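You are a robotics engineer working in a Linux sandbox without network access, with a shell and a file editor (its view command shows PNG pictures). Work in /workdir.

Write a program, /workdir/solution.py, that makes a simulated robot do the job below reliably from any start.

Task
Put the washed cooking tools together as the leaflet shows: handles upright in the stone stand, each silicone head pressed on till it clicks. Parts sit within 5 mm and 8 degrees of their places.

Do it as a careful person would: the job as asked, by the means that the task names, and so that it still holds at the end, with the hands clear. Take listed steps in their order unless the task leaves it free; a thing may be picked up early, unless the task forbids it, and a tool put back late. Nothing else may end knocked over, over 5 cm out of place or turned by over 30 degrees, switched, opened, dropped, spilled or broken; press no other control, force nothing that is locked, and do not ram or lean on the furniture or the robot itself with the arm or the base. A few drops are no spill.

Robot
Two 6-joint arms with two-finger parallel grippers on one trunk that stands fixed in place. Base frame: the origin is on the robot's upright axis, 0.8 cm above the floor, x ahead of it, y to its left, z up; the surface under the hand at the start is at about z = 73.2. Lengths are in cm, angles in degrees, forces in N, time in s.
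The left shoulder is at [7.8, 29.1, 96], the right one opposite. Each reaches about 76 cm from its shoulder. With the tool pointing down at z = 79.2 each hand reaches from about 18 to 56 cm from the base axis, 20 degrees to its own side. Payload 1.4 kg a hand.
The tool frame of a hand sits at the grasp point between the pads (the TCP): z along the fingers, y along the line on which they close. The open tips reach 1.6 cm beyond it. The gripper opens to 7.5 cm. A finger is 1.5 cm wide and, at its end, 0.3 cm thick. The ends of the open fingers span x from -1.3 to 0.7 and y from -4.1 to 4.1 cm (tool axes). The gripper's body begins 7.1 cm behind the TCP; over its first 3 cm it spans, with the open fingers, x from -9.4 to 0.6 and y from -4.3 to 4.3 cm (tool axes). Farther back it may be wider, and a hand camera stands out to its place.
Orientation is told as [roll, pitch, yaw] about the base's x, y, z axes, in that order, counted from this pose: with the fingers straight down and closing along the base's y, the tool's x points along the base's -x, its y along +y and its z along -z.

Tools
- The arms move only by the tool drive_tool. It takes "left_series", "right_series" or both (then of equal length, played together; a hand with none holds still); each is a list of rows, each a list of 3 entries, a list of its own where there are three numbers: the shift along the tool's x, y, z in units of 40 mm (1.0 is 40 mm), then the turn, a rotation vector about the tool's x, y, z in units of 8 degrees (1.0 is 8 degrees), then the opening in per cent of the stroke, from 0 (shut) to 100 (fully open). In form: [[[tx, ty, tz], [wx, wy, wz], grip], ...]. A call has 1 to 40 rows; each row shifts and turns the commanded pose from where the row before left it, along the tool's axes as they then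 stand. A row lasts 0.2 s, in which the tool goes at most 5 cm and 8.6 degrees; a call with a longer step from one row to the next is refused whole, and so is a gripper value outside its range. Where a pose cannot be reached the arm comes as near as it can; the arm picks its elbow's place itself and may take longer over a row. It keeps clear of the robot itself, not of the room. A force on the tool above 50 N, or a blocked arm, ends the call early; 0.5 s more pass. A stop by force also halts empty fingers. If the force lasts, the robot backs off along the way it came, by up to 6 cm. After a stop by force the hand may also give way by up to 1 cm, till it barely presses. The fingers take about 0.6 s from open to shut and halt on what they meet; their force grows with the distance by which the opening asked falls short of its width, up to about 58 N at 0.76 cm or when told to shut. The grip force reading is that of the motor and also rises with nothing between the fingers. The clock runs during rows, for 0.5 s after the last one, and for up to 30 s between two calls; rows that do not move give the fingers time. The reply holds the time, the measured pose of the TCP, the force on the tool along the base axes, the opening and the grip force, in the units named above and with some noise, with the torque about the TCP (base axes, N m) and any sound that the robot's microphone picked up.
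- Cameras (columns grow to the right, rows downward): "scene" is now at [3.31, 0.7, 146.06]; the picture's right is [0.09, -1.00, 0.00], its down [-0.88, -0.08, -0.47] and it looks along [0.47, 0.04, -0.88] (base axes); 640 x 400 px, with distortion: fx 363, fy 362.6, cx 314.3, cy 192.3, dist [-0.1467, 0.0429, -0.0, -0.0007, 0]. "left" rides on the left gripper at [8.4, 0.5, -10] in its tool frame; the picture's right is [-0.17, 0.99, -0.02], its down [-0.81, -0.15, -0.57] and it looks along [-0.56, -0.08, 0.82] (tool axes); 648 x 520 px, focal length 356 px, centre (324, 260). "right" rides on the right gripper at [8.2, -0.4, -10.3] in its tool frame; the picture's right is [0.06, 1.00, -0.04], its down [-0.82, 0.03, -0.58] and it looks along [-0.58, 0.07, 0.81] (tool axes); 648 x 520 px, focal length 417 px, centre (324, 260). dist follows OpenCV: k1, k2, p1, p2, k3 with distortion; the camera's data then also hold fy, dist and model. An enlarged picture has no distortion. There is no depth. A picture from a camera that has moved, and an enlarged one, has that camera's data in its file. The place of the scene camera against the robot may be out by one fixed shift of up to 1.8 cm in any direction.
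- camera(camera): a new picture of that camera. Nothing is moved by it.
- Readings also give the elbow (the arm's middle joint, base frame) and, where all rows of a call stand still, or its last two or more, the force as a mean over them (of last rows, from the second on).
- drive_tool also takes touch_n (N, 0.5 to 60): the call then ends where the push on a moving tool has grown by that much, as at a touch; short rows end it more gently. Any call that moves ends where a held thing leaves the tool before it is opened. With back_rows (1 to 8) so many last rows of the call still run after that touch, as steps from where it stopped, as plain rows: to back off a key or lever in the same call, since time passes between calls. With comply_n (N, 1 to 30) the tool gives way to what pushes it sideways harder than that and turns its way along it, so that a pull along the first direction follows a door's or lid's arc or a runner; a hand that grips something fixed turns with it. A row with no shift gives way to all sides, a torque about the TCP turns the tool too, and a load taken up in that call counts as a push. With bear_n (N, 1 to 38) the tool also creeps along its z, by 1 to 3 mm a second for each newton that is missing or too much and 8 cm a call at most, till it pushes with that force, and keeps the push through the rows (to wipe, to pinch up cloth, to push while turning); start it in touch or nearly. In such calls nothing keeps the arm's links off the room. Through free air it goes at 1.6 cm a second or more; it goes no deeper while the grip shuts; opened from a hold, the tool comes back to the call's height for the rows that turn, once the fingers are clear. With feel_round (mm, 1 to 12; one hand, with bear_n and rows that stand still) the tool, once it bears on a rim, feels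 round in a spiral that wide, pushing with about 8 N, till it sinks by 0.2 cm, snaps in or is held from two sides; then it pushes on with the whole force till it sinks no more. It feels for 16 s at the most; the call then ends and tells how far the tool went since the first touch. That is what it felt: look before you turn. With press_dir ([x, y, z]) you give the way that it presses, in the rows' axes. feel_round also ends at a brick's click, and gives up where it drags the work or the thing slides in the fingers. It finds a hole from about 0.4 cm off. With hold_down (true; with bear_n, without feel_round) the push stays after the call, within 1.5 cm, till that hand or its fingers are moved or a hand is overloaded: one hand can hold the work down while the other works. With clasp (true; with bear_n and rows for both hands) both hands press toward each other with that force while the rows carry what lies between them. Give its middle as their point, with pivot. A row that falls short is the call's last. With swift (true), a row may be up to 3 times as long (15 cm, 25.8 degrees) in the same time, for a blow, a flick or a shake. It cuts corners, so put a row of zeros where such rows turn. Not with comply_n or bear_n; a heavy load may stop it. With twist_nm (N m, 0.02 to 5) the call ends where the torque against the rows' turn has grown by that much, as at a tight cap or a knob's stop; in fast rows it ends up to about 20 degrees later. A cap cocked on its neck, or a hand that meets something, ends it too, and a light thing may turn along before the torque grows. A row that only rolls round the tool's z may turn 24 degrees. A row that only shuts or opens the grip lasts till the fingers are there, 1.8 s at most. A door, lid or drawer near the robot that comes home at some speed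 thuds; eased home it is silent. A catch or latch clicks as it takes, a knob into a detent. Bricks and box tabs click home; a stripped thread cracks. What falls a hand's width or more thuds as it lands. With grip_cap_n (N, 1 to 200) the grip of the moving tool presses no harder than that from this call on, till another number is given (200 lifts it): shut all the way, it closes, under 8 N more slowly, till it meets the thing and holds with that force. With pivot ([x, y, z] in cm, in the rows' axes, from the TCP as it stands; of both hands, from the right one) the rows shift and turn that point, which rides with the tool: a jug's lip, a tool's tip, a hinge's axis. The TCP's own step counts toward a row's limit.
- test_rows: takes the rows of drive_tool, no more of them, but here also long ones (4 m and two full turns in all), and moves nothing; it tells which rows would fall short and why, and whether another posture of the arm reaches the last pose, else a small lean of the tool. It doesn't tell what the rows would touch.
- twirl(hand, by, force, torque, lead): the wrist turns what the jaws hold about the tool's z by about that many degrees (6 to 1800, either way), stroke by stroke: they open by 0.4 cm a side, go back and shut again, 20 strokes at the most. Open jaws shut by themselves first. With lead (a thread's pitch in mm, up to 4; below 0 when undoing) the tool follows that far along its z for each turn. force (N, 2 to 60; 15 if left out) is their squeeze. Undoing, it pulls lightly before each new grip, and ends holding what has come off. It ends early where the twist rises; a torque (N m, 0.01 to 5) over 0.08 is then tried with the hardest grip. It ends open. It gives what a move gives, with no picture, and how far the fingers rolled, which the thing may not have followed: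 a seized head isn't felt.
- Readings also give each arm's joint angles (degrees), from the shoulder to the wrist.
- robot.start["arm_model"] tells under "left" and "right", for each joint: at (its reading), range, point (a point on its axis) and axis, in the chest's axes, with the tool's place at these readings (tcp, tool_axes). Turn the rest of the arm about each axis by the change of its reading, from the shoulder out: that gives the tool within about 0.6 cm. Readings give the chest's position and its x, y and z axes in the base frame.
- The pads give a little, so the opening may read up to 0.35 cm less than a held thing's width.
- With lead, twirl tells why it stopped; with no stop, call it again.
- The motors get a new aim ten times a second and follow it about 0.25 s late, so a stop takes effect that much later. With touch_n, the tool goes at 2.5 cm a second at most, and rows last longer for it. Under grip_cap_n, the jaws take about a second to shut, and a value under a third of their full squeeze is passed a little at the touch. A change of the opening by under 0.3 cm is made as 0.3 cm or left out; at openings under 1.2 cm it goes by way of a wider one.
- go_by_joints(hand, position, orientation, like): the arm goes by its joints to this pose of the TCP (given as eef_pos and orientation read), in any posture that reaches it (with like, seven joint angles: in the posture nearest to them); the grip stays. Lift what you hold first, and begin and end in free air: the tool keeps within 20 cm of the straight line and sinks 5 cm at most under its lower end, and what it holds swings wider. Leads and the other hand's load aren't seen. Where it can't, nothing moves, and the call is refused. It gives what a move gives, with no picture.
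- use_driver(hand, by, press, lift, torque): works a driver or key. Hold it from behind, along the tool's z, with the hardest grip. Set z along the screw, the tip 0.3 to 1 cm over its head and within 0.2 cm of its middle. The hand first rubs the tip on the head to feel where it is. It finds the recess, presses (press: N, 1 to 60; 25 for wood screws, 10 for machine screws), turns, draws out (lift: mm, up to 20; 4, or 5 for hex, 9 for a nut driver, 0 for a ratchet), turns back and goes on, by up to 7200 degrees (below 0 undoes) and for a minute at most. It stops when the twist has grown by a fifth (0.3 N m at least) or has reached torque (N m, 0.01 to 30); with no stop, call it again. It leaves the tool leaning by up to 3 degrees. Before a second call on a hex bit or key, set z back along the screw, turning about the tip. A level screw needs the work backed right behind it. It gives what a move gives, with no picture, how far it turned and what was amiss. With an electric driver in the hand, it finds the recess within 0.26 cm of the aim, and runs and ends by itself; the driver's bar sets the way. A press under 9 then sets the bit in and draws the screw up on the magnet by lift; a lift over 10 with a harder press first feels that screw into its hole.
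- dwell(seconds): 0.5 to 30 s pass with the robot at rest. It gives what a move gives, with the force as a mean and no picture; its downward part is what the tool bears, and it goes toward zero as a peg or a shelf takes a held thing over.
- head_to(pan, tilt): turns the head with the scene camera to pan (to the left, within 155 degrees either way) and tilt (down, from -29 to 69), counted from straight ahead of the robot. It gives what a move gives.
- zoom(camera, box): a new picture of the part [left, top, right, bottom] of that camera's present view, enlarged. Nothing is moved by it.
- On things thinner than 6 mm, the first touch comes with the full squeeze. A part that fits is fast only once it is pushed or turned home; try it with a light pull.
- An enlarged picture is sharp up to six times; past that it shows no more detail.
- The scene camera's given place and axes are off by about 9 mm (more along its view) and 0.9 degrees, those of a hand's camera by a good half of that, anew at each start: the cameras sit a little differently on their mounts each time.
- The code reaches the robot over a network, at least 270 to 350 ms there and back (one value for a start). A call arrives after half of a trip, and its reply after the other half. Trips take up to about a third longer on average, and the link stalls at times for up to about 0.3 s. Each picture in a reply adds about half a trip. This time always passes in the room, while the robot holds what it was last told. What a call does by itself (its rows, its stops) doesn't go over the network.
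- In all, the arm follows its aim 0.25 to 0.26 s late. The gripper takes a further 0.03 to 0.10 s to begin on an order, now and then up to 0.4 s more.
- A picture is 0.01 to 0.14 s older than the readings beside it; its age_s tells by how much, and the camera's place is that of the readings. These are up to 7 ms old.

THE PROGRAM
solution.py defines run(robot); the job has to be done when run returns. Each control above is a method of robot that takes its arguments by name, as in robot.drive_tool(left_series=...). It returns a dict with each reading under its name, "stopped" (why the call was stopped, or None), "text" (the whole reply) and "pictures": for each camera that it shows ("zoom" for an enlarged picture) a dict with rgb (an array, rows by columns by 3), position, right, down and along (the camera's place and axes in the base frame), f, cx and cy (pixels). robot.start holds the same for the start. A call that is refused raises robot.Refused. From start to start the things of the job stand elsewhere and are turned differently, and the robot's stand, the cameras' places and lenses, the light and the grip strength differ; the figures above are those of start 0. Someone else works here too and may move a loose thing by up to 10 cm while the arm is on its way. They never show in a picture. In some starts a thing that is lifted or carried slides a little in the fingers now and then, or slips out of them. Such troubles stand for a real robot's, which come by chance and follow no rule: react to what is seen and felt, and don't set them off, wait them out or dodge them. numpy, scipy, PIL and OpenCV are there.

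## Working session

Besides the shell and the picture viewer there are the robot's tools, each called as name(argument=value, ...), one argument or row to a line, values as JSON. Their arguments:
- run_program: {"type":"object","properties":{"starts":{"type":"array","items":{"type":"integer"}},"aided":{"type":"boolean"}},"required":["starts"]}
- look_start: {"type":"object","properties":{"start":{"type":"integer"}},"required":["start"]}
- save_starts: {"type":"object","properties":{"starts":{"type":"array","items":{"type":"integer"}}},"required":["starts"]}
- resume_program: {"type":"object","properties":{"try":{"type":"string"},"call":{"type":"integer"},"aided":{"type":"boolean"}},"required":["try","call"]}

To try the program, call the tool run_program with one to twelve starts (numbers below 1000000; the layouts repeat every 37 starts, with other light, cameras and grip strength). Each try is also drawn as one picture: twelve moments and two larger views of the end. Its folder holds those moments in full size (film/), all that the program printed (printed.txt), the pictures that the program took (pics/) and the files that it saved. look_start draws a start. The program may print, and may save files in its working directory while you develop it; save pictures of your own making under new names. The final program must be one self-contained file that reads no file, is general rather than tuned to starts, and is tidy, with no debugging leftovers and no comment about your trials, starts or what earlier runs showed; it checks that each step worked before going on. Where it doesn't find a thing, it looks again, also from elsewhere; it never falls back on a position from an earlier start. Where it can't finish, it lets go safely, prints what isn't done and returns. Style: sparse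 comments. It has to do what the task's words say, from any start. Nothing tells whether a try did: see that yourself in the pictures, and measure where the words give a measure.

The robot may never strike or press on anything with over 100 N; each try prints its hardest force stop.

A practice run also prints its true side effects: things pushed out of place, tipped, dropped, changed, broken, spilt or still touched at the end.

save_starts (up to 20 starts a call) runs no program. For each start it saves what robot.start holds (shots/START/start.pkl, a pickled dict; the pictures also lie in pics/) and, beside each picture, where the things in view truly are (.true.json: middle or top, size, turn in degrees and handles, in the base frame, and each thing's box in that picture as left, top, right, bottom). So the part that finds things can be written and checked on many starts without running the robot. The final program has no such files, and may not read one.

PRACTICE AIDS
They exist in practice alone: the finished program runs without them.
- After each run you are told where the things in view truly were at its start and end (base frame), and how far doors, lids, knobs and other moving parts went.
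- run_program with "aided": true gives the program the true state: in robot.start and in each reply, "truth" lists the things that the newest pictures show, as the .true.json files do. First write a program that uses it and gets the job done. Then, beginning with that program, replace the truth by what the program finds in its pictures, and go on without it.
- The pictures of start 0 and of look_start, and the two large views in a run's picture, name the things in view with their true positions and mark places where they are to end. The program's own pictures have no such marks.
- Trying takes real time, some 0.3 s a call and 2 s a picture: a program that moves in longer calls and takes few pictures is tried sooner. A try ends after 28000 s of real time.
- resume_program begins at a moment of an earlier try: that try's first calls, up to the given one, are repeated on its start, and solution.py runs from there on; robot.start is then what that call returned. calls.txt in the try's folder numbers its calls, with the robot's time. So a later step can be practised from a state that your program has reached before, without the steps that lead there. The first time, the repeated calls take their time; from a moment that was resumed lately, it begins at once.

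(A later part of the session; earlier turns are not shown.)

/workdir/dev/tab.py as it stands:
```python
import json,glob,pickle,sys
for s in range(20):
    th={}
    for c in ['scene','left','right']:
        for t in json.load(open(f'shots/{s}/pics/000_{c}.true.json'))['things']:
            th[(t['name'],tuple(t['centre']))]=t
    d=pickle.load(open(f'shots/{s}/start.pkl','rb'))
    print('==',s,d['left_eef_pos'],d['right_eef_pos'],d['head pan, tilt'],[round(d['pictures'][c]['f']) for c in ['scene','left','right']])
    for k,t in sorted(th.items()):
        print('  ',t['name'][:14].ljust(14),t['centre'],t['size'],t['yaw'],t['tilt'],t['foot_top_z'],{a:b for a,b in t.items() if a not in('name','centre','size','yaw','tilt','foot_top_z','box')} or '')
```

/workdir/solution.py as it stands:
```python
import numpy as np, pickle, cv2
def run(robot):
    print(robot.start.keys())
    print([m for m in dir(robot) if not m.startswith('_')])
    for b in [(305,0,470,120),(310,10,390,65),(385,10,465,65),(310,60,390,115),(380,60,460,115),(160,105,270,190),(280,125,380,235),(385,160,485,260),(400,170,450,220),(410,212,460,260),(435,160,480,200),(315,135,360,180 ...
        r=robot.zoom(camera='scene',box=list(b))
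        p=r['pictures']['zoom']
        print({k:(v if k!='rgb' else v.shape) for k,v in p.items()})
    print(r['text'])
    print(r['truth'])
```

run_program(
  starts=[5],
  aided=true,
)

```text
start 5: the program ran to its end; ended at 6 s after 13 calls; force stops 0; side effects: none; picture: runs/003_start5/film.png
truly, at the start (base frame, cm): stone utensil stand middle [43.9, 14.2, 75.8], turned 171.0 degrees; beech handle middle [46.3, 56.3, 76.5], turned -96.0 degrees; beech handle middle [41.7, 52.8, 76.4], turned -105.0 degrees; beech handle middle [43.7, 47.0, 76.5], turned -99.0 degrees; beech handle middle [43.5, 41.2, 76.5], turned -92.0 degrees; pink spatula head middle [52.8, -18.2, 79.6], turned 89.0 degrees; green turner head middle [42.8, -11.3, 79.6], turned -93.0 degrees; yellow scraper head middle [47.5, -11.2, 75.5], turned -39.0 degrees; blue brush head middle [37.4, -16.6, 75.1], turned 99.0 degrees; ribbed drying board middle [44.6, 50.2, 74.9], turned -101.0 degrees; pegged drying board middle [46.9, -15.8, 75.1], turned -93.0 degrees
truly, at the end (base frame, cm): stone utensil stand middle [43.9, 14.2, 75.8], turned 171.0 degrees; beech handle middle [46.3, 56.3, 76.5], turned -96.0 degrees; beech handle middle [41.7, 52.8, 76.4], turned -105.0 degrees; beech handle middle [43.7, 47.0, 76.5], turned -99.0 degrees; beech handle middle [43.5, 41.2, 76.5], turned -92.0 degrees; pink spatula head middle [52.8, -18.2, 79.6], turned 89.0 degrees; green turner head middle [42.8, -11.3, 79.6], turned -93.0 degrees; yellow scraper head middle [47.5, -11.2, 75.5], turned -39.0 degrees; blue brush head middle [37.4, -16.6, 75.1], turned 99.0 degrees; ribbed drying board middle [44.6, 50.2, 74.9], turned -101.0 degrees; pegged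 drying board middle [46.9, -15.8, 75.1], turned -93.0 degrees
 -0.3007, -0.4248]), 'along': array([ 0.4007,  0.1411, -0.9053]), 'f': 2347.8, 'cx': -675.9, 'cy': -12.0, 'age_s': 0.035, 'rgb': (397, 640, 3)}
{'position': array([  2.38,   2.45, 145.62]), 'right': array([ 0.3322, -0.9432,  0.    ]), 'down': array([-0.8539, -0.3007, -0.4248]), 'along': array([ 0.4007,  0.1411, -0.9053]), 'f': 2770.5, 'cx': -1084.3, 'cy': 498.1, 'age_s': 0.048, 'rgb': (397, 640, 3)}
{'position': array([  2.38,   2.45, 145.62]), 'right': array([ 0.3322, -0.9432,  0.    ]), 'down': array([-0.8539, -0.3007, -0.4248]), 'along': array([ 0.4007,  0.1411, -0.9053]), 'f': 2533.9, 'cx': 113.0, 'cy': 661.3, 'age_s': 0.041, 'rgb': (397, 640, 3)}
{'position': array([  2.38,   2.45, 145.62]), 'right': array([ 0.3322, -0.9432,  0.    ]), 'down': array([-0.8539, -0.3007, -0.4248]), 'along': array([ 0.4007,  0.1411, -0.9053]), 'f': 1975.8, 'cx': 1113.2, 'cy': 707.3, 'age_s': 0.044, 'rgb': (397, 640, 3)}
6.76 times; it has an f, cx and cy of its own
[{'name': 'stone utensil stand', 'centre': [43.9, 14.2, 75.8], 'size': [28.4, 7.6, 4.0], 'yaw': 171.0, 'tilt': 0, 'foot_top_z': [73.8, 77.8]}, {'name': 'beech handle', 'centre': [46.3, 56.3, 76.5], 'size': [1.8, 1.1, 17.8], 'yaw': -96.0, 'tilt': 90, 'foot_top_z': [75.9, 77.0]}, {'name': 'beech handle', 'centre': [41.7, 52.8, 76.4], 'size': [1.8, 1.1, 17.8], 'yaw': -105.0, 'tilt': 92, 'foot_top_z': [75.6, 77.2]}, {'name': 'beech handle', 'centre': [43.7, 47.0, 76.5], 'size': [1.8, 1.1, 17.8], 'yaw': -99.0, 'tilt': 90, 'foot_top_z': [75.9, 77.0]}, {'name': 'beech handle', 'centre': [43.5, 41.2, 76.5], 'size': [1.8, 1.1, 17.8], 'yaw': -92.0, 'tilt': 90, 'foot_top_z': [75.9, 77.0]}, {'name': 'pink spatula head', 'centre': [52.8, -18.2, 79.6], 'size': [5.5, 1.4, 9.3],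 'yaw': 89.0, 'tilt': 0, 'foot_top_z': [74.9, 84.2]}, {'name': 'green turner head', 'centre': [42.8, -11.3, 79.6], 'size': [5.5, 1.4, 9.3], 'yaw': -93.0, 'tilt': 0, 'foot_top_z': [74.9, 84.3]}, {'name': 'yellow scraper head', 'centre': [47.5, -11.2, 75.5], 'size': [3.1, 1.4, 9.2], 'yaw': -39.0, 'tilt': 96, 'foot_top_z': [74.3, 76.6]}, {'name': 'blue brush head', 'centre': [37.4, -16.6, 75.1], 'size': [4.0, 1.4, 8.2], 'yaw': 99.0, 'tilt': 80, 'foot_top_z': [73.8, 76.5]}, {'name': 'ribbed drying board', 'centre': [44.6, 50.2, 74.9], 'size': [21.0, 22.1, 2.1], 'yaw': -101.0, 'tilt': 0, 'foot_top_z': [73.8, 75.9]}, {'name': 'pegged drying board', 'centre': [46.9, -15.8, 75.1], 'size': [17.0, 17.0, 2.6], 'yaw': -93.0, 'tilt': 0, 'foot_top_z': [73.8, 76.4]}]
```

```bash
cd /workdir; ls -R runs/003_start5 | head -70; head -c 1500 runs/003_start5/printed.txt; cat runs/003_start5/calls.txt | head -5; cat > dev/mont.py <<'E'
import cv2,numpy as np,sys
def mont(ims,cols,w=None):
    ims=[cv2.imread(i) if isinstance(i,str) else i for i in ims]
    if w: ims=[cv2.resize(i,(w,int(i.shape[0]*w/i.shape[1])),interpolation=cv2.INTER_AREA) for i in ims]
    H=max(i.shape[0] for i in ims);W=max(i.shape[1] for i in ims)
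    rows=(len(ims)+cols-1)//cols
    o=np.zeros((rows*H,cols*W,3),np.uint8)
    for k,i in enumerate(ims):
        o[k//cols*H:k//cols*H+i.shape[0],k%cols*W:k%cols*W+i.shape[1]]=i
    return o
if __name__=='__main__':
    cv2.imwrite(sys.argv[1],mont(sys.argv[4:],int(sys.argv[2]),int(sys.argv[3]) or None))
E
python3 dev/mont.py view/a.png 2 0 $(ls runs/003_start5/pics/*zoom*.png | sed -n 2,5p); python3 dev/mont.py view/b.png 2 0 $(ls runs/003_start5/pics/*zoom*.png | sed -n 6,13p)
```

```text
runs/003_start5:
calls.txt
film
film.png
pics
printed.txt
solution.py

runs/003_start5/film:
00_0s.png
01_0s.png
02_0s.png
03_5s.png
04_5s.png
05_5s.png
06_5s.png
07_5s.png
08_5s.png
09_6s.png
10_6s.png
11_6s.png

runs/003_start5/pics:
000_left.json
000_left.png
000_right.json
000_right.png
000_scene.json
000_scene.png
001_zoom.json
001_zoom.png
002_zoom.json
002_zoom.png
003_zoom.json
003_zoom.png
004_zoom.json
004_zoom.png
005_zoom.json
005_zoom.png
006_zoom.json
006_zoom.png
007_zoom.json
007_zoom.png
008_zoom.json
008_zoom.png
009_zoom.json
009_zoom.png
010_zoom.json
010_zoom.png
011_zoom.json
011_zoom.png
012_zoom.json
012_zoom.png
014_zoom.json
014_zoom.png
dict_keys(['stopped', 'text', 'time_s', 'left_eef_pos', 'left_orientation', 'left_contact_force', 'left_moment', 'left_gripper_width', 'left_gripper_force', 'left_joint angles', 'left_elbow', 'right_eef_pos', 'right_orientation', 'right_contact_force', 'right_moment', 'right_gripper_width', 'right_gripper_force', 'right_joint angles', 'right_elbow', 'chest position', 'chest axes', 'head pan, tilt', 'truth', 'pictures', 'arm_model'])
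['Refused', 'start']
{'position': array([  2.38,   2.45, 145.62]), 'right': array([ 0.3321, -0.9432,  0.    ]), 'down': array([-0.8539, -0.3007, -0.4248]), 'along': array([ 0.4007,  0.1411, -0.9053]), 'f': 852.2, 'cx': 87.3, 'cy': 663.3, 'age_s': 0.042, 'rgb': (397, 640, 3)}
{'position': array([  2.38,   2.45, 145.62]), 'right': array([ 0.3322, -0.9432,  0.    ]), 'down': array([-0.8539, -0.3007, -0.4248]), 'along': array([ 0.4007,  0.1411, -0.9053]), 'f': 1849.7, 'cx': 77.3, 'cy': 1343.3, 'age_s': 0.045, 'rgb': (397, 640, 3)}
{'position': array([  2.38,   2.45, 145.62]), 'right': array([ 0.3322, -0.9432,  0.    ]), 'down': array([-0.8539, -0.3007, -0.4248]), 'along': array([ 0.4007,  0.1411, -0.9053]), 'f': 1778.5, 'cx': -399.3, 'cy': 1312.5, 'age_s': 0.025, 'rgb': (397, 640, 3)}
{'position': array([  2.38,   2.45, 145.62]), 'right': array([ 0.3322, -0.9432,  0.    ]), 'down': array([-0.8539, -0.3007, -0.4248]), 'along': array([ 0.4007,  0.1411, -0.9053]), 'f': 1951.0, 'cx': 69.3, 'cy': 1041.9, 'age_s': 0.028, 'rgb': (397, 640, 3)}
{'position': a1 0.2 s zoom
2 0.7 s zoom
3 1.1 s zoom
4 1.6 s zoom
5 2.0 s zoom
```

View /workdir/view/a.png

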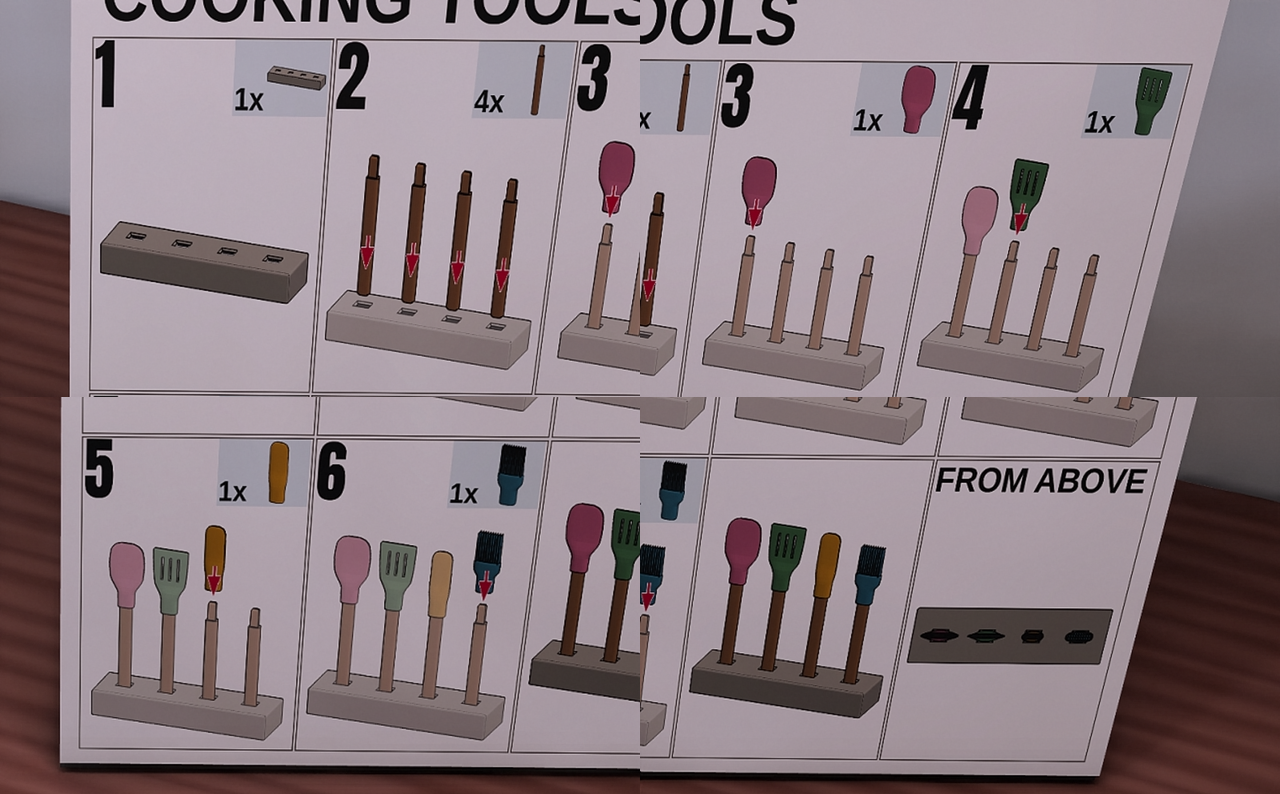

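View /workdir/view/b.png

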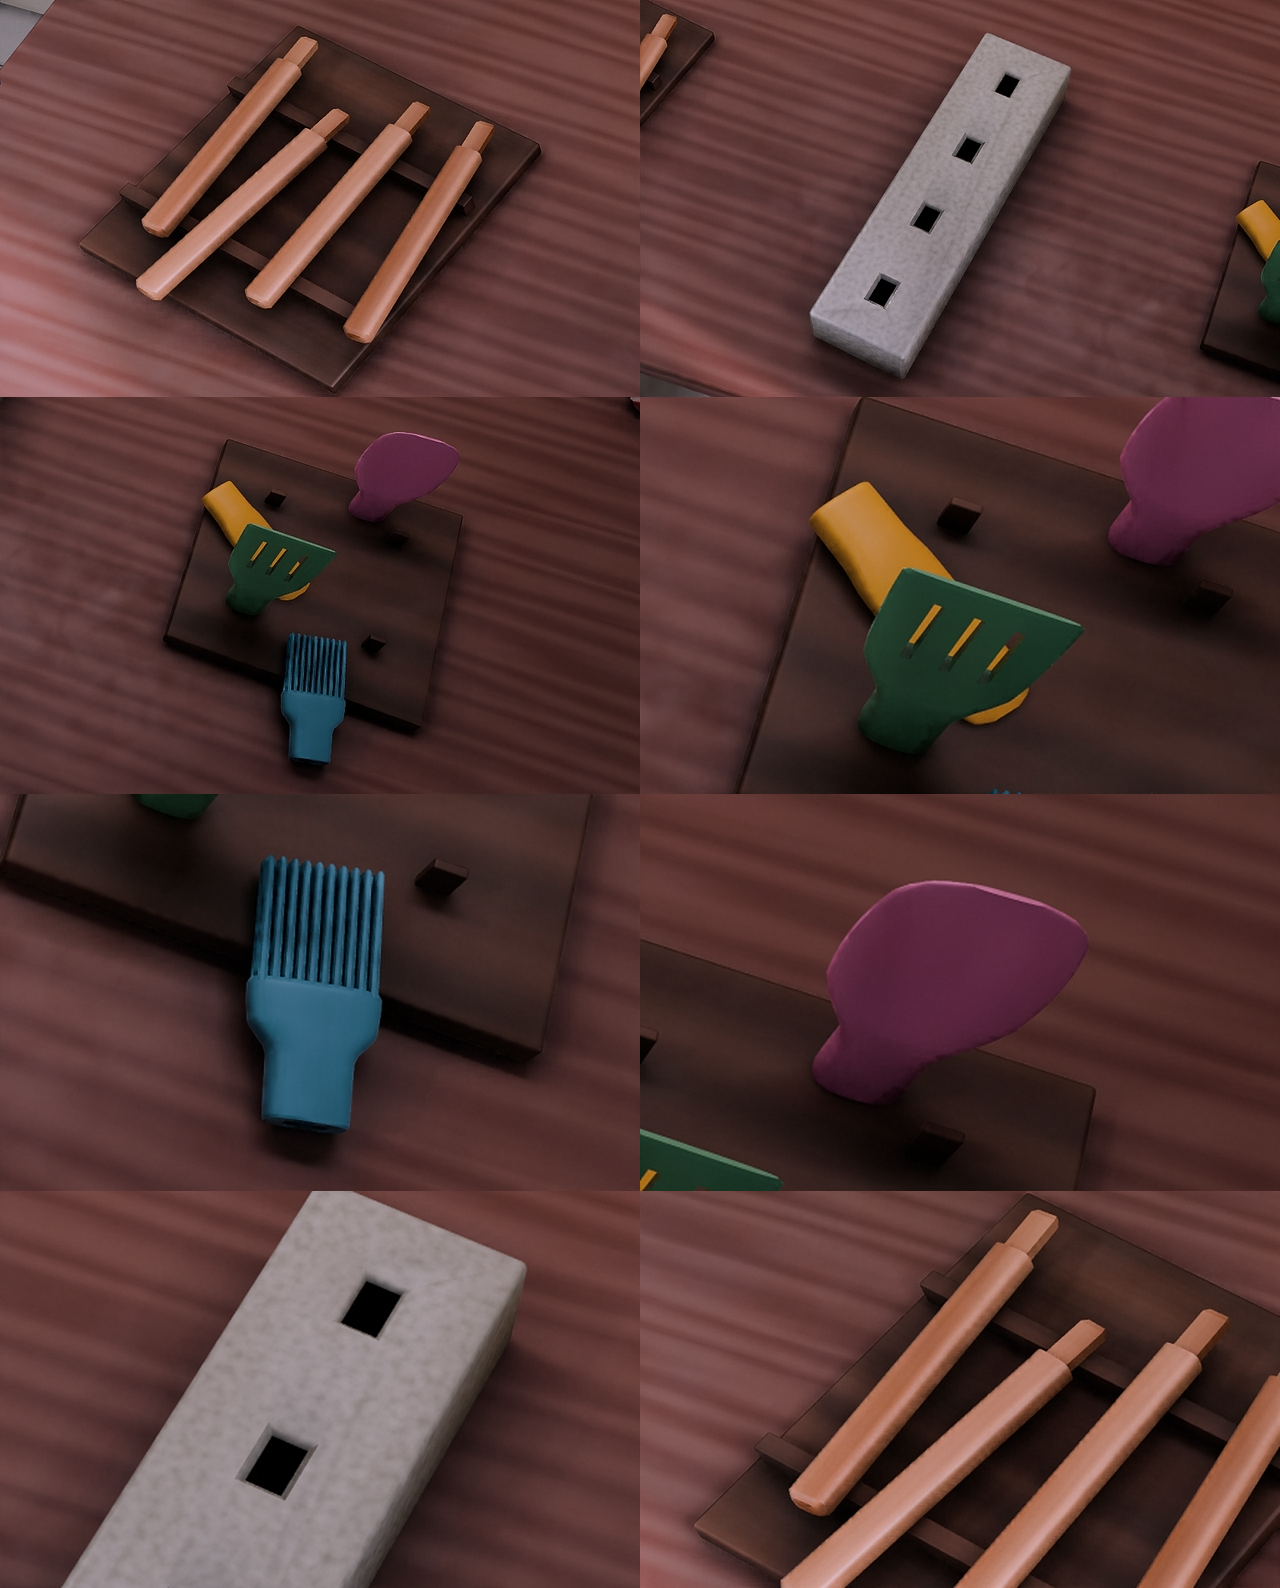

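```bash
cd /workdir; python3 dev/tab.py | sed -n '146,260p' | grep -v -e ribbed -e leaflet | cut -c1-75 | awk '{$1=$1};1' | sed 's/beech handle/H/;s/stone utensil/S/;s/pegged drying/P/;s/ \[[0-9.]*, [0-9.]*, [0-9.]*\] / /2' | awk '/^==/{printf "\n%s %s: ",$1,$2;next}{sub(/\[[^]]*\]?$/,""); printf "%s; ",$0}' | cut -c1-700; cat > dev/kin0.py <<'E'
import pickle,numpy as np
from scipy.spatial.transform import Rotation as Ro
np.set_printoptions(precision=3,suppress=True,linewidth=150)
def fkall(m,q):
    P=np.array(m['point']);A=np.array(m['axis']);R=np.eye(3);t=np.zeros(3);out=[]
    for i in range(7):
        if i==2: continue
        out.append((R@P[i]+t,R@A[i]))
        r=Ro.from_rotvec(A[i]/np.linalg.norm(A[i])*np.radians(q[i]-m['at'][i])).as_matrix()
        t=t+R@(P[i]-r@P[i]);R=R@r
    return out,R@np.array(m['tcp'])+t,R@np.array(m['tool_axes']).T
for s in [0,1,5]:
    d=pickle.load(open(f'shots/{s}/start.pkl','rb'))
    for h in ['left','right']:
        o,p,R=fkall(d['arm_model'][h],[0,0,0,90,0,90,0])
        print(s,h,np.array([a for a,b in o]).ravel(),p)
        if s==0: print(np.array([b for a,b in o]),R)
for s in range(20):
    d=pickle.load(open(f'shots/{s}/start.pkl','rb'))
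    o=[]
    for h in ['left','right']:
        R=Ro.from_euler('xyz',d[h+'_orientation'],degrees=True).as_matrix()@np.diag([-1,1,-1.])
        p=d['pictures'][h]
        o+=list(R.T@(p['position']-d[h+'_eef_pos']))+list(R.T@p['along'])
        if 'dist' in p: print(p['dist'])
    print(s,np.round(o,2),d['pictures']['left']['rgb'].shape[:2],d['pictures']['scene']['rgb'].shape[:2],d['pictures']['scene'].get('dist',[0,0])[:2])
E
python3 dev/kin0.py
```

```text
yellow scraper [51.8, -41.4, 74.8] [3.2, 1.5, 9.5] 17.0 96 ; 
== 12: H [46.5, 43.1, 76.4] [2.0, 1.3, 20.0] -81.0 90 ; H [48.4, 48.2, 76.4] [2.0, 1.3, 20.0] -91.0 90 ; H [49.6, 52.0, 76.4] [2.0, 1.3, 20.0] -89.0 90 ; H [50.8, 37.2, 76.4] [2.0, 1.3, 20.0] -88.0 90 ; blue brush hea [45.4, -9.1, 75.4] [4.5, 1.6, 9.2] -16.0 80 ; green turner h [47.3, -14.6, 80.3] [6.2, 1.6, 10.4] -84.0 0 ; P [52.5, -18.9, 75.2] [19.1, 19.1, 3.0] -84.0 0 ; pink spatula h [56.8, -21.3, 80.2] [6.2, 1.6, 10.4] 108.0 0 ; S [54.2, 11.7, 75.9] [31.9, 8.5, 4.5] -55.0 0 ; yellow scraper [50.9, -13.3, 75.6] [3.5, 1.6, 10.3] -13.0 96 ; 
== 13: H [46.5, 34.1, 77.2] [1.9, 1.2, 18.6] -87.0 90 ; H [47.5, 20.3, 77.2] [1.9, 1.2, 18.6] -86.0 90 ; H [47.6, 30.7, 77.2] [1.9, 1.2, 18.6] -87.0 90 ; H [48.8, 25.3, 77.2] [1.9, 1.2, 18.6] -81.0 90 ; blue brush hea [42.3, -44.0, 76.2] [4.2, 1.5, 8.6] -31.0 104 ; green turner h [44.7, -32.3, 80.5] [5.7, 1.5, 9.7] -78.0 0 ; P [50.0, -35.7, 75.7] [17.8, 17.8, 2.8] -78.0 0 ; pink spatula h [54.4, -41.2, 80.4] [5.7, 1.5, 9.7] 101.0 0 ; S [47.7, -7.6, 76.4] [29.7, 7.9, 4.2] -34.0 0 ; yellow scraper [59.4, -37.6, 76.1] [3.3, 1.5, 9.6] 49.0 97 ; 
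== 14: H [39.4, 52.1, 77.3] [2.0, 1.2, 19.9] -42.0 90 ; H [42.6, 47.5, 77.3] [2.0, 1.2, 19.9] -51.0 90 ; H [44.8, 44.4, 77.3] [2.0, 1.2, 19.9] -46.0 90 ; H [47.7, 39.4, 77.3] [2.0, 1.2, 19.9] -48.0 90 ; blue brush hea [49.2, -11.7, 76.5] [4.4, 1.6, 9.2] -169.0 93 ; green turner h [44.6, -13.0, 81.0] [6.1, 1.6, 10.3] -80.0 0 ; P [50.1, -16.9, 76.0] [19.0, 19.0, 3.0] -80.0 0 ; pink spatula h [53.9, -21.0, 80.9] [6.1, 1.6, 10.3] 98.0 0 ; S [50.8, 7.2, 76.7] [31.7, 8.4, 4.4] 146.0 0 ; yellow scraper [41.6, -22.1, 76.3] [3.5, 1.6, 10.2] -38.0 97 ; 
== 15: H [39.0, 46.3, 76.0] [1.9, 1.2, 19.0] -75.0 90 ; H [39.7, 40.9, 76.0] [1.9, 1.2, 19.0] -72.0 90 ; H [40.4, 36.0, 76.0] [1.9, 1.2, 19.0] -76.0 90 ; H [41.8, 31.9, 76.0] [1.9, 1.2, 19.0] -68.0 90 ; blue brush hea [37.1, -31.3, 74.7] [4.2, 1.5, 8.8] 82.0 93 ; green turner h [38.2, -16.4, 79.4] [5.9, 1.5, 9.9] -91.0 0 ; P [42.6, -21.1, 74.6] [18.2, 18.2, 2.8] -91.0 0 ; pink spatula h [45.8, -26.1, 79.4] [5.9, 1.5, 9.9] 97.0 0 ; S [40.6, 6.0, 75.3] [30.3, 8.1, 4.2] 88.0 0 ; yellow scraper [50.1, -27.7, 75.0] [3.3, 1.5, 9.8] -53.0 95 ; 
== 16: H [48.0, 30.3, 77.0] [1.9, 1.2, 19.1] -98.0 90 ; H [48.4, 35.5, 77.0] [1.9, 1.2, 19.1] -105.0 90 ; H [50.1, 40.1, 77.0] [1.9, 1.2, 19.1] -100.0 90 ; H [51.8, 45.7, 77.0] [1.9, 1.2, 19.1] -86.0 90 ; blue brush hea [33.2, -17.0, 75.8] [4.3, 1.5, 8.9] 35.0 82 ; green turner h [38.3, -16.3, 80.3] [5.9, 1.5, 10.0] -84.0 0 ; P [43.4, -20.4, 75.4] [18.3, 18.3, 2.9] -84.0 0 ; pink spatula h [48.4, -24.4, 80.2] [5.9, 1.5, 10.0] 96.0 0 ; S [47.3, 4.5, 76.1] [30.5, 8.1, 4.3] -42.0 0 ; yellow scraper [40.9, -29.9, 75.8] [3.4, 1.5, 9.9] 84.0 96 ; 
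== 17: H [44.4, 43.3, 77.3] [1.9, 1.2, 19.5] -69.0 90 ; H [46.8, 36.9, 77.3] [1.9, 1.2, 19.5] -77.0 90 ; H [48.5, 32.3, 77.3] [1.9, 1.2, 19.5] -69.0 90 ; H [51.2, 27.0, 77.3] [1.9, 1.2, 19.5] -66.0 90 ; blue brush hea [44.1, -17.4, 76.6] [4.4, 1.6, 9.0] 175.0 93 ; green turner h [39.3, -22.0, 81.0] [6.0, 1.6, 10.2] -64.0 0 ; P [45.6, -24.3, 76.1] [18.7, 18.7, 2.9] -64.0 0 ; pink spatula h [52.9, -25.7, 81.0] [6.0, 1.6, 10.2] 112.0 0 ; S [42.1, 2.8, 76.8] [31.1, 8.3, 4.4] -30.0 0 ; yellow scraper [44.4, -24.1, 76.5] [3.4, 1.6, 10.1] 108.0 96 ; 
== 18: H [41.7, 25.7, 77.5] [1.8, 1.1, 17.7] -128.0 90 ; H [45.4, 31.2, 77.5] [1.8, 1.1, 17.7] -137.0 90 ; H [48.8, 35.6, 77.5] [1.8, 1.1, 17.7] -126.0 90 ; H [51.3, 40.1, 77.5] [1.8, 1.1, 17.7] -139.0 90 ; blue brush hea [37.7, -39.5, 76.4] [4.0, 1.4, 8.2] 35.0 104 ; green turner h [41.2, -25.1, 80.6] [5.5, 1.4, 9.2] -92.0 0 ; P [45.3, -29.5, 76.1] [17.0, 17.0, 2.6] -92.0 0 ; pink spatula h [48.5, -35.6, 80.6] [5.5, 1.4, 9.2] 89.0 0 ; S [43.1, -7.1, 76.8] [28.3, 7.5, 4.0] 44.0 0 ; yellow scraper [53.3, -35.9, 76.4] [3.1, 1.4, 9.1] 120.0 97 ; 
== 19: H [35.9, 35.8, 77.0] [1.8, 1.1, 17.5] -117.0 90 ; H [39.0, 41.1, 77.0] [1.8, 1.1, 17.5] -114.0 90 ; H [40.0, 45.0, 77.0] [1.8, 1.1, 17.5] -111.0 90 ; H [42.8, 49.4, 77.0] [1.8, 1.1, 17.5] -108.0 90 ; blue brush hea [31.7, -31.3, 76.0] [3.9, 1.4, 8.1] -91.0 95 ; green turner h [33.4, -25.4, 79.9] [5.4, 1.4, 9.1] -69.0 0 ; P [38.8, -27.8, 75.4] [16.8, 16.8, 2.6] -69.0 0 ; pink spatula h [42.5, -31.6, 79.8] [5.4, 1.4, 9.1] 125.0 0 ; S [43.3, 0.2, 76.1] [28.0, 7.5, 3.9] 13.0 0 ; yellow scraper [43.8, -23.6, 75.8] [3.1, 1.4, 9.0] 119.0 96 ; 
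0 left [ 6.    30.    -4.09   7.999 29.996  0.     8.001 29.999 26.4   32.497 29.998 32.4   39.892 30.004 36.348 43.427 30.004 32.403] [56.521 30.007 28.006]
[[ 0.  0. -1.]
 [-0.  1.  0.]
 [-0.  1. -0.]
 [-0.  1. -0.]
 [-0. -0.  1.]
 [-1. -0. -0.]] [[ 0. -0.  1.]
 [ 0.  1.  0.]
 [-1.  0.  0.]]
0 right [  6.    -30.     -4.09    8.    -29.996  -0.      8.004 -29.998  26.399  32.5   -29.996  32.398  39.898 -30.     36.346  43.431 -30.003  32.395] [ 56.53  -29.998  27.992]
[[ 0.  0.  1.]
 [ 0.  1.  0.]
 [ 0.  1.  0.]
 [ 0.  1. -0.]
 [-0.  0. -1.]
 [ 1.  0. -0.]] [[-0. -0.  1.]
 [ 0.  1.  0.]
 [-1.  0. -0.]]
1 left [ 6.    30.    -4.09   7.996 30.     0.     8.    30.001 26.401 32.5   29.993 32.398 39.903 30.    36.352 43.43  29.995 32.397] [56.533 30.    27.998]
1 right [  6.    -30.     -4.09    8.005 -29.996   0.      7.998 -29.996  26.399  32.499 -29.995  32.397  39.895 -29.994  36.346  43.419 -30.001  32.396] [ 56.521 -29.999  28.   ]
5 left [ 6.    30.    -4.09   8.002 29.997  0.     8.001 30.003 26.398 32.501 29.998 32.402 39.904 30.006 36.347 43.431 30.002 32.399] [56.534 30.009 27.996]
5 right [  6.    -30.     -4.09    8.004 -30.001   0.      8.    -29.996  26.402  32.503 -29.995  32.405  39.906 -30.001  36.352  43.433 -29.998  32.405] [ 56.538 -29.996  27.998]
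0 [  8.52   0.6  -10.05  -0.56  -0.08   0.82   8.14  -0.34 -10.32  -0.58   0.07   0.81] (520, 648) (400, 640) [-0.147  0.043]
1 [  8.23   1.01 -10.28  -0.63  -0.08   0.78   8.54  -1.11 -10.33  -0.66   0.04   0.75] (520, 648) (400, 640) [-0.097  0.016]
2 [  8.73   1.29 -10.46  -0.64  -0.07   0.76   8.12  -1.21 -10.52  -0.58   0.04   0.82] (520, 648) (400, 640) [-0.112  0.018]
3 [  8.34   0.46 -10.48  -0.65  -0.02   0.76   8.52  -0.42 -10.58  -0.64   0.1    0.76] (520, 648) (400, 640) [-0.091  0.005]
4 [  9.     0.53 -10.59  -0.57  -0.12   0.81   7.97  -0.74 -10.25  -0.63   0.03   0.78] (520, 648) (400, 640) [-0.124  0.043]
5 [  8.39   1.32 -10.26  -0.62  -0.1    0.77   7.65  -0.1  -10.04  -0.58   0.09   0.81] (520, 648) (400, 640) [-0.111  0.036]
6 [  8.2    0.66 -10.25  -0.57   0.     0.82   8.18  -0.2  -10.6   -0.63   0.08   0.77] (520, 648) (400, 640) [-0.118  0.035]
7 [  8.19   0.63 -10.14  -0.63  -0.11   0.77   8.02  -0.67 -10.61  -0.64   0.05   0.77] (520, 648) (400, 640) [-0.114  0.026]
8 [  8.51   1.1  -10.14  -0.66  -0.07   0.75   7.75  -0.16 -10.01  -0.6    0.01   0.8 ] (520, 648) (400, 640) [-0.086  0.022]
9 [  8.65   0.47 -10.32  -0.58  -0.12   0.81   8.04  -1.11 -10.46  -0.67   0.08   0.74] (520, 648) (400, 640) [-0.106  0.029]
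10 [  8.33   1.48 -10.45  -0.56  -0.12   0.82   8.71  -0.8  -10.58  -0.65   0.12   0.75] (520, 648) (400, 640) [-0.112  0.029]
11 [  7.95   0.67 -10.24  -0.64  -0.02   0.77   7.8   -1.26 -10.45  -0.61   0.     0.8 ] (520, 648) (400, 640) [-0.142  0.03 ]
12 [  8.37   0.62 -10.48  -0.56  -0.01   0.83   8.58  -0.88 -10.29  -0.58   0.02   0.82] (520, 648) (400, 640) [-0.089  0.016]
13 [  8.76   0.43 -10.35  -0.6    0.01   0.8    7.49  -1.3  -10.11  -0.68   0.01   0.73] (520, 648) (400, 640) [-0.154  0.056]
14 [  8.42   1.42 -10.3   -0.56  -0.11   0.82   8.25  -1.31 -10.43  -0.61   0.1    0.79] (520, 648) (400, 640) [-0.153  0.035]
15 [  8.     1.51 -10.54  -0.57  -0.01   0.82   7.93  -0.41 -10.47  -0.64   0.1    0.77] (520, 648) (400, 640) [-0.125  0.031]
16 [  8.2    0.73 -10.61  -0.6   -0.09   0.79   8.54  -1.4  -10.49  -0.65   0.06   0.76] (520, 648) (400, 640) [-0.086  0.03 ]
17 [  8.46   0.34 -10.35  -0.66  -0.1    0.75   8.64  -1.02 -10.56  -0.58   0.05   0.82] (520, 648) (400, 640) [-0.097  0.033]
18 [  8.36   1.55 -10.62  -0.61  -0.05   0.79   8.68  -1.01 -10.43  -0.6    0.07   0.8 ] (520, 648) (400, 640) [-0.153  0.028]
19 [  8.18   1.12 -10.03  -0.56  -0.06   0.83   8.21  -0.76 -10.6   -0.64   0.01   0.77] (520, 648) (400, 640) [-0.105  0.026]
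```

```bash
cd /workdir; mkdir -p src; cat > src/kin.py <<'E'
import numpy as np
from scipy.spatial.transform import Rotation

SIDE = {"left": 1.0, "right": -1.0}
DOWN = np.diag([-1.0, 1.0, -1.0])
UP = np.array([0.0, 0.0, 1.0])
LIMITS = np.array([[-148, 173], [-88, 118], [14, 175], [-88, 88], [2, 178], [-118, 118]], float)


def unit(v):
    v = np.asarray(v, float)
    return v / np.linalg.norm(v)


def rot(v):
    return Rotation.from_rotvec(v).as_matrix()


def turn(axis, degrees):
    return rot(unit(axis) * np.radians(degrees))


def rotvec(R):
    return Rotation.from_matrix(R).as_rotvec()


def pose(R=np.eye(3), p=(0, 0, 0)):
    T = np.eye(4)
    T[:3, :3], T[:3, 3] = R, p
    return T


def inv(T):
    return pose(T[:3, :3].T, -T[:3, :3].T @ T[:3, 3])


def apply(T, points):
    return np.asarray(points, float) @ T[:3, :3].T + T[:3, 3]


def links(hand, q):
    """Shoulder, elbow, two wrist points and the tool pose."""
    s = SIDE[hand]
    a = np.radians(q)
    out = np.array([np.cos(a[0]), -s * np.sin(a[0]), 0.0])
    side = np.array([-out[1], out[0], 0.0])
    shoulder = np.array([6.0, 30.0 * s, 96.0]) + 2.0 * out
    elbow = shoulder + 26.4 * (np.sin(a[1]) * out + np.cos(a[1]) * UP)
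    b = a[1] + a[2] - np.pi / 2
    wrist = elbow + (24.5 * np.cos(b) + 6.0 * np.sin(b)) * out + (6.0 * np.cos(b) - 24.5 * np.sin(b)) * UP
    b += a[3]
    d, u = np.cos(b) * out - np.sin(b) * UP, np.sin(b) * out + np.cos(b) * UP
    ball = wrist + 7.4 * d
    c, r = s * (a[4] - np.pi / 2), -s * a[5]
    z, y = np.cos(c) * d + np.sin(c) * side, np.cos(c) * side - np.sin(c) * d
    x, y = -np.cos(r) * u + np.sin(r) * y, np.sin(r) * u + np.cos(r) * y
    return shoulder, elbow, wrist, ball, pose(np.column_stack([x, y, z]), ball + 16.63 * z + 4.4 * x)


def fk(hand, q):
    return links(hand, q)[4]


def ik(hand, T):
    """Joint angles for a tool pose and their least distance from a limit (below 0: out of reach)."""
    s = SIDE[hand]
    x, z = T[:3, 0], T[:3, 2]
    ball = T[:3, 3] - 16.63 * z - 4.4 * x - np.array([6.0, 30.0 * s, 96.0])
    radius = np.hypot(ball[0], ball[1]) + 1e-9
    out = np.array([ball[0] / radius, ball[1] / radius, 0.0])
    side = np.array([-out[1], out[0], 0.0])
    c = np.arcsin(np.clip(z @ side, -1, 1))
    b = np.arctan2(-z[2], z @ out)
    d, u = np.cos(b) * out - np.sin(b) * UP, np.sin(b) * out + np.cos(b) * UP
    r = np.arctan2(x @ (np.cos(c) * side - np.sin(c) * d), -x @ u)
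    wr, wz = radius - 2.0 - 7.4 * np.cos(b), ball[2] + 7.4 * np.sin(b)
    fore = np.hypot(24.5, 6.0)
    cosine = (wr * wr + wz * wz - 26.4 ** 2 - fore ** 2) / (2 * 26.4 * fore)
    bend = np.arccos(np.clip(cosine, -1, 1))
    q2 = np.arctan2(wr, wz) - np.arctan2(fore * np.sin(bend), 26.4 + fore * np.cos(bend))
    q3 = bend + np.arctan2(6.0, 24.5)
    q = np.degrees([-s * np.arctan2(out[1], out[0]), q2, q3, b - q2 - q3 + np.pi / 2, np.pi / 2 + s * c, -s * r])
    margin = min((q - LIMITS[:, 0]).min(), (LIMITS[:, 1] - q).min())
    return q, (margin if cosine < 1 else min(margin, 0) - 100 * (cosine - 1))


def read_pose(reply, hand):
    R = Rotation.from_euler("xyz", reply[hand + "_orientation"], degrees=True).as_matrix()
    return pose(R @ DOWN, reply[hand + "_eef_pos"])


def read_joints(reply, hand):
    return np.delete(np.array(reply[hand + "_joint angles"], float), 2)
E
cat > dev/t1.py <<'E'
import sys,pickle;sys.path.insert(0,'src')
from kin import *
np.set_printoptions(precision=2,suppress=True,linewidth=150)
for s in [0,1,5]:
    d=pickle.load(open(f'shots/{s}/start.pkl','rb'))
    for h in SIDE:
        T=read_pose(d,h);q=read_joints(d,h)
        print(q,ik(h,T),fk(h,q)[:3,3]-T[:3,3],np.degrees(rotvec(fk(h,q)[:3,:3].T@T[:3,:3])))
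E
python3 dev/t1.py
```

```text
[26.3  7.6 94.9 77.4 89.7 26.1] (array([26.3 ,  7.61, 94.89, 77.46, 89.69, 26.1 ]), np.float64(10.543538038150402)) [ 0.02 -0.01 -0.  ] [-0.01  0.06 -0.  ]
[32.2 18.  80.7 81.  89.6 32. ] (array([32.23, 18.06, 80.65, 81.02, 89.58, 31.93]), np.float64(6.9754947660906765)) [ 0.   -0.02  0.01] [-0.    0.04 -0.1 ]
[16.9 14.4 88.7 76.7 89.6 16.7] (array([16.9 , 14.39, 88.81, 76.59, 89.65, 16.7 ]), np.float64(11.413602394196644)) [-0.   -0.01  0.05] [-0.04 -0.02 -0.  ]
[-31.    5.7  90.3  83.8  90.4 -30.7] (array([-31.04,   5.64,  90.38,  83.72,  90.43, -30.64]), np.float64(4.2753152067478055)) [0.02 0.02 0.01] [ 0.05 -0.03  0.1 ]
[-52.2   3.1 103.2  73.3  90.2 -52. ] (array([-52.24,   3.08, 103.19,  73.27,  90.23, -52.04]), np.float64(14.727549295860072)) [ 0.01 -0.03 -0.01] [-0.06 -0.01  0.  ]
[-15.6   6.4 100.1  73.8  90.3 -15.4] (array([-15.55,   6.35, 100.12,  73.74,  90.37, -15.35]), np.float64(14.258407423454699)) [-0.02  0.   -0.01] [ 0.09 -0.07  0.  ]
```

View /workdir/runs/003_start5/film.png

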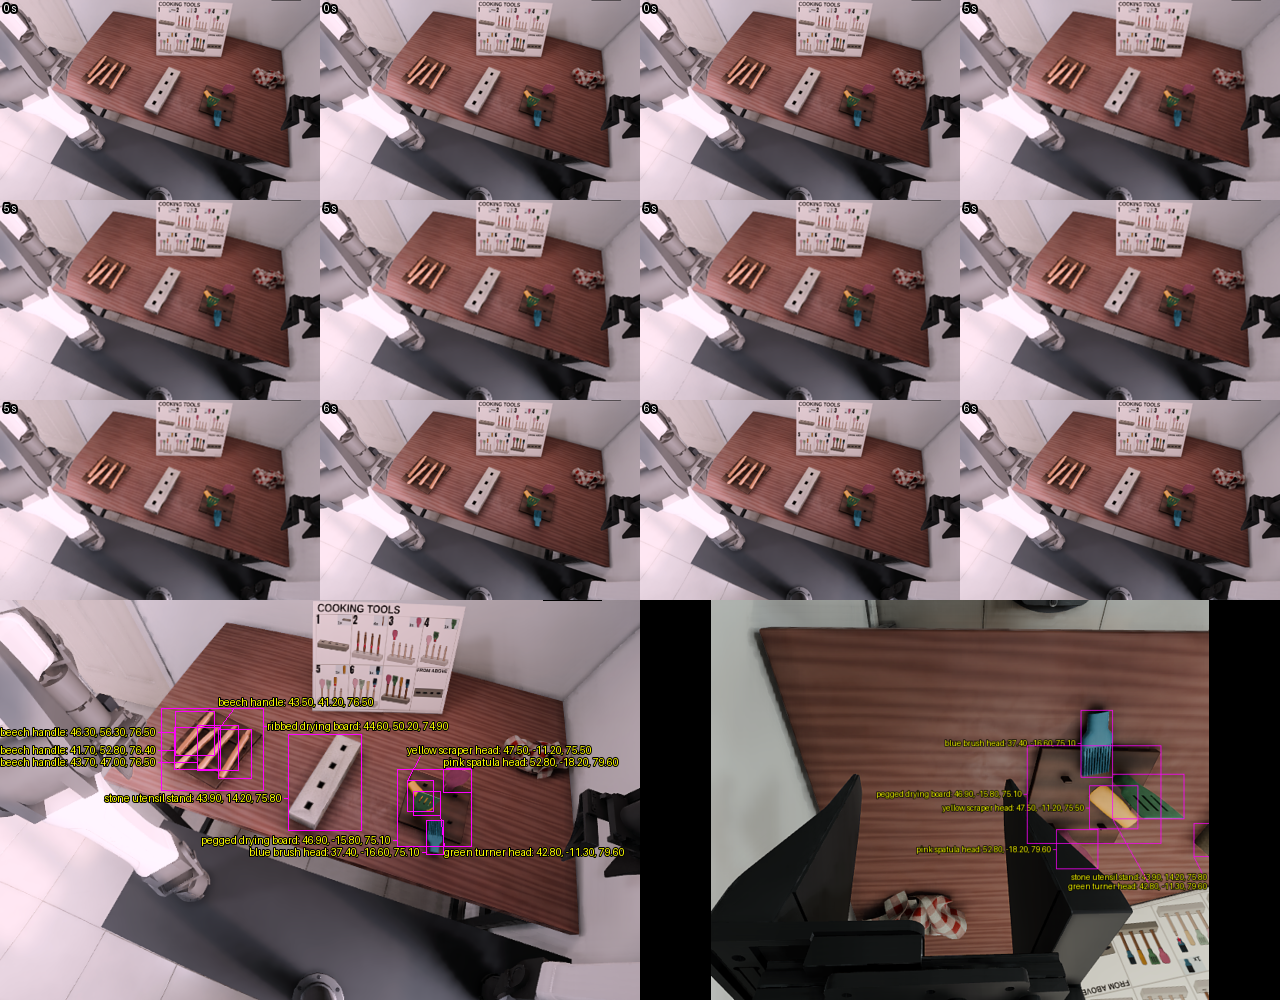

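```bash
cd /workdir; cat > dev/exp_base.py <<'E'
import pickle, time, cv2, os
np.set_printoptions(precision=2,suppress=True,linewidth=170)
class A:
    def __init__(s,robot,hand):
        s.r=robot;s.h=hand;s.cmd=read_pose(robot.start,hand);s.g=100;s.last=robot.start
    def rows(s,Ts):
        rows=[];c=s.cmd
        for T in Ts:
            D=inv(c)@T;rows.append([(D[:3,3]/4).tolist(),(np.degrees(rotvec(D[:3,:3]))/8).tolist(),s.g]);c=T
        return rows
    def play(s,Ts,**k):
        for i in range(0,len(Ts),40):
            s.last=s.r.drive_tool(**{s.h+'_series':s.rows(Ts[i:i+40])},**k);s.cmd=Ts[i:i+40][-1]
        return s.last
    def joint(s,T,cm=2.5,deg=6):
        q0=ik(s.h,s.cmd)[0];q1,m=ik(s.h,T)
        assert m>0,(q1,m)
        n=1
        while True:
            Ts=[s.cmd]+[fk(s.h,q0+(q1-q0)*(i+1)/n) for i in range(n)]
            Ds=[inv(a)@b for a,b in zip(Ts,Ts[1:])]
            if all(np.linalg.norm(D[:3,3])<cm and np.degrees(np.linalg.norm(rotvec(D[:3,:3])))<deg for D in Ds):break
            n+=1
        return s.play(Ts[1:])
    def shift(s,v,n=1,**k):
        return s.play([pose(s.cmd[:3,:3],s.cmd[:3,3]+np.array(v)*(i+1)/n) for i in range(n)],**k)
    def rep(s,tag=''):
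        T=read_pose(s.last,s.h)
        print(tag,s.last['time_s'],'p',T[:3,3],'dp',T[:3,3]-s.cmd[:3,3],'dq',ik(s.h,T)[0]-ik(s.h,s.cmd)[0],'F',s.last[s.h+'_contact_force'],s.last['stopped'] or '')
def tool(p,r=0,pi=0,y=0):
    return pose(Rotation.from_euler('xyz',[r,pi,y],degrees=True).as_matrix()@DOWN,p)
E
cat > dev/e1.py <<'E'
def run(robot):
    print(os.getcwd(),os.cpu_count(),os.path.exists('/workdir/src'))
    a=A(robot,'left')
    t=time.time()
    r=a.joint(tool([38,25,92]));a.rep();print(r['text'],r['pictures'].keys(),time.time()-t)
    a.shift([0,0,0],3);a.rep('still')
    a.last=robot.dwell(seconds=2);a.rep('dwell')
    for ax in range(3):
        for sg in [1,-1]:
            for i in range(6):
                a.shift(np.eye(3)[ax]*0.2*sg);a.rep(f'{ax}{sg:+d}')
    a.joint(tool([42,18,92],0,-65,-80));a.rep()
    a.shift([0,0,0],3);a.rep('still')
    for i in range(4):
        a.shift([0,0,1]);a.rep('up')
    for i in range(4):
        a.shift([0,0,-1]);a.rep('dn')
    print(time.time()-t)
    r=robot.camera(camera='scene')
E
cat src/kin.py dev/exp_base.py dev/e1.py > solution.py
```

```text
(no output)
```

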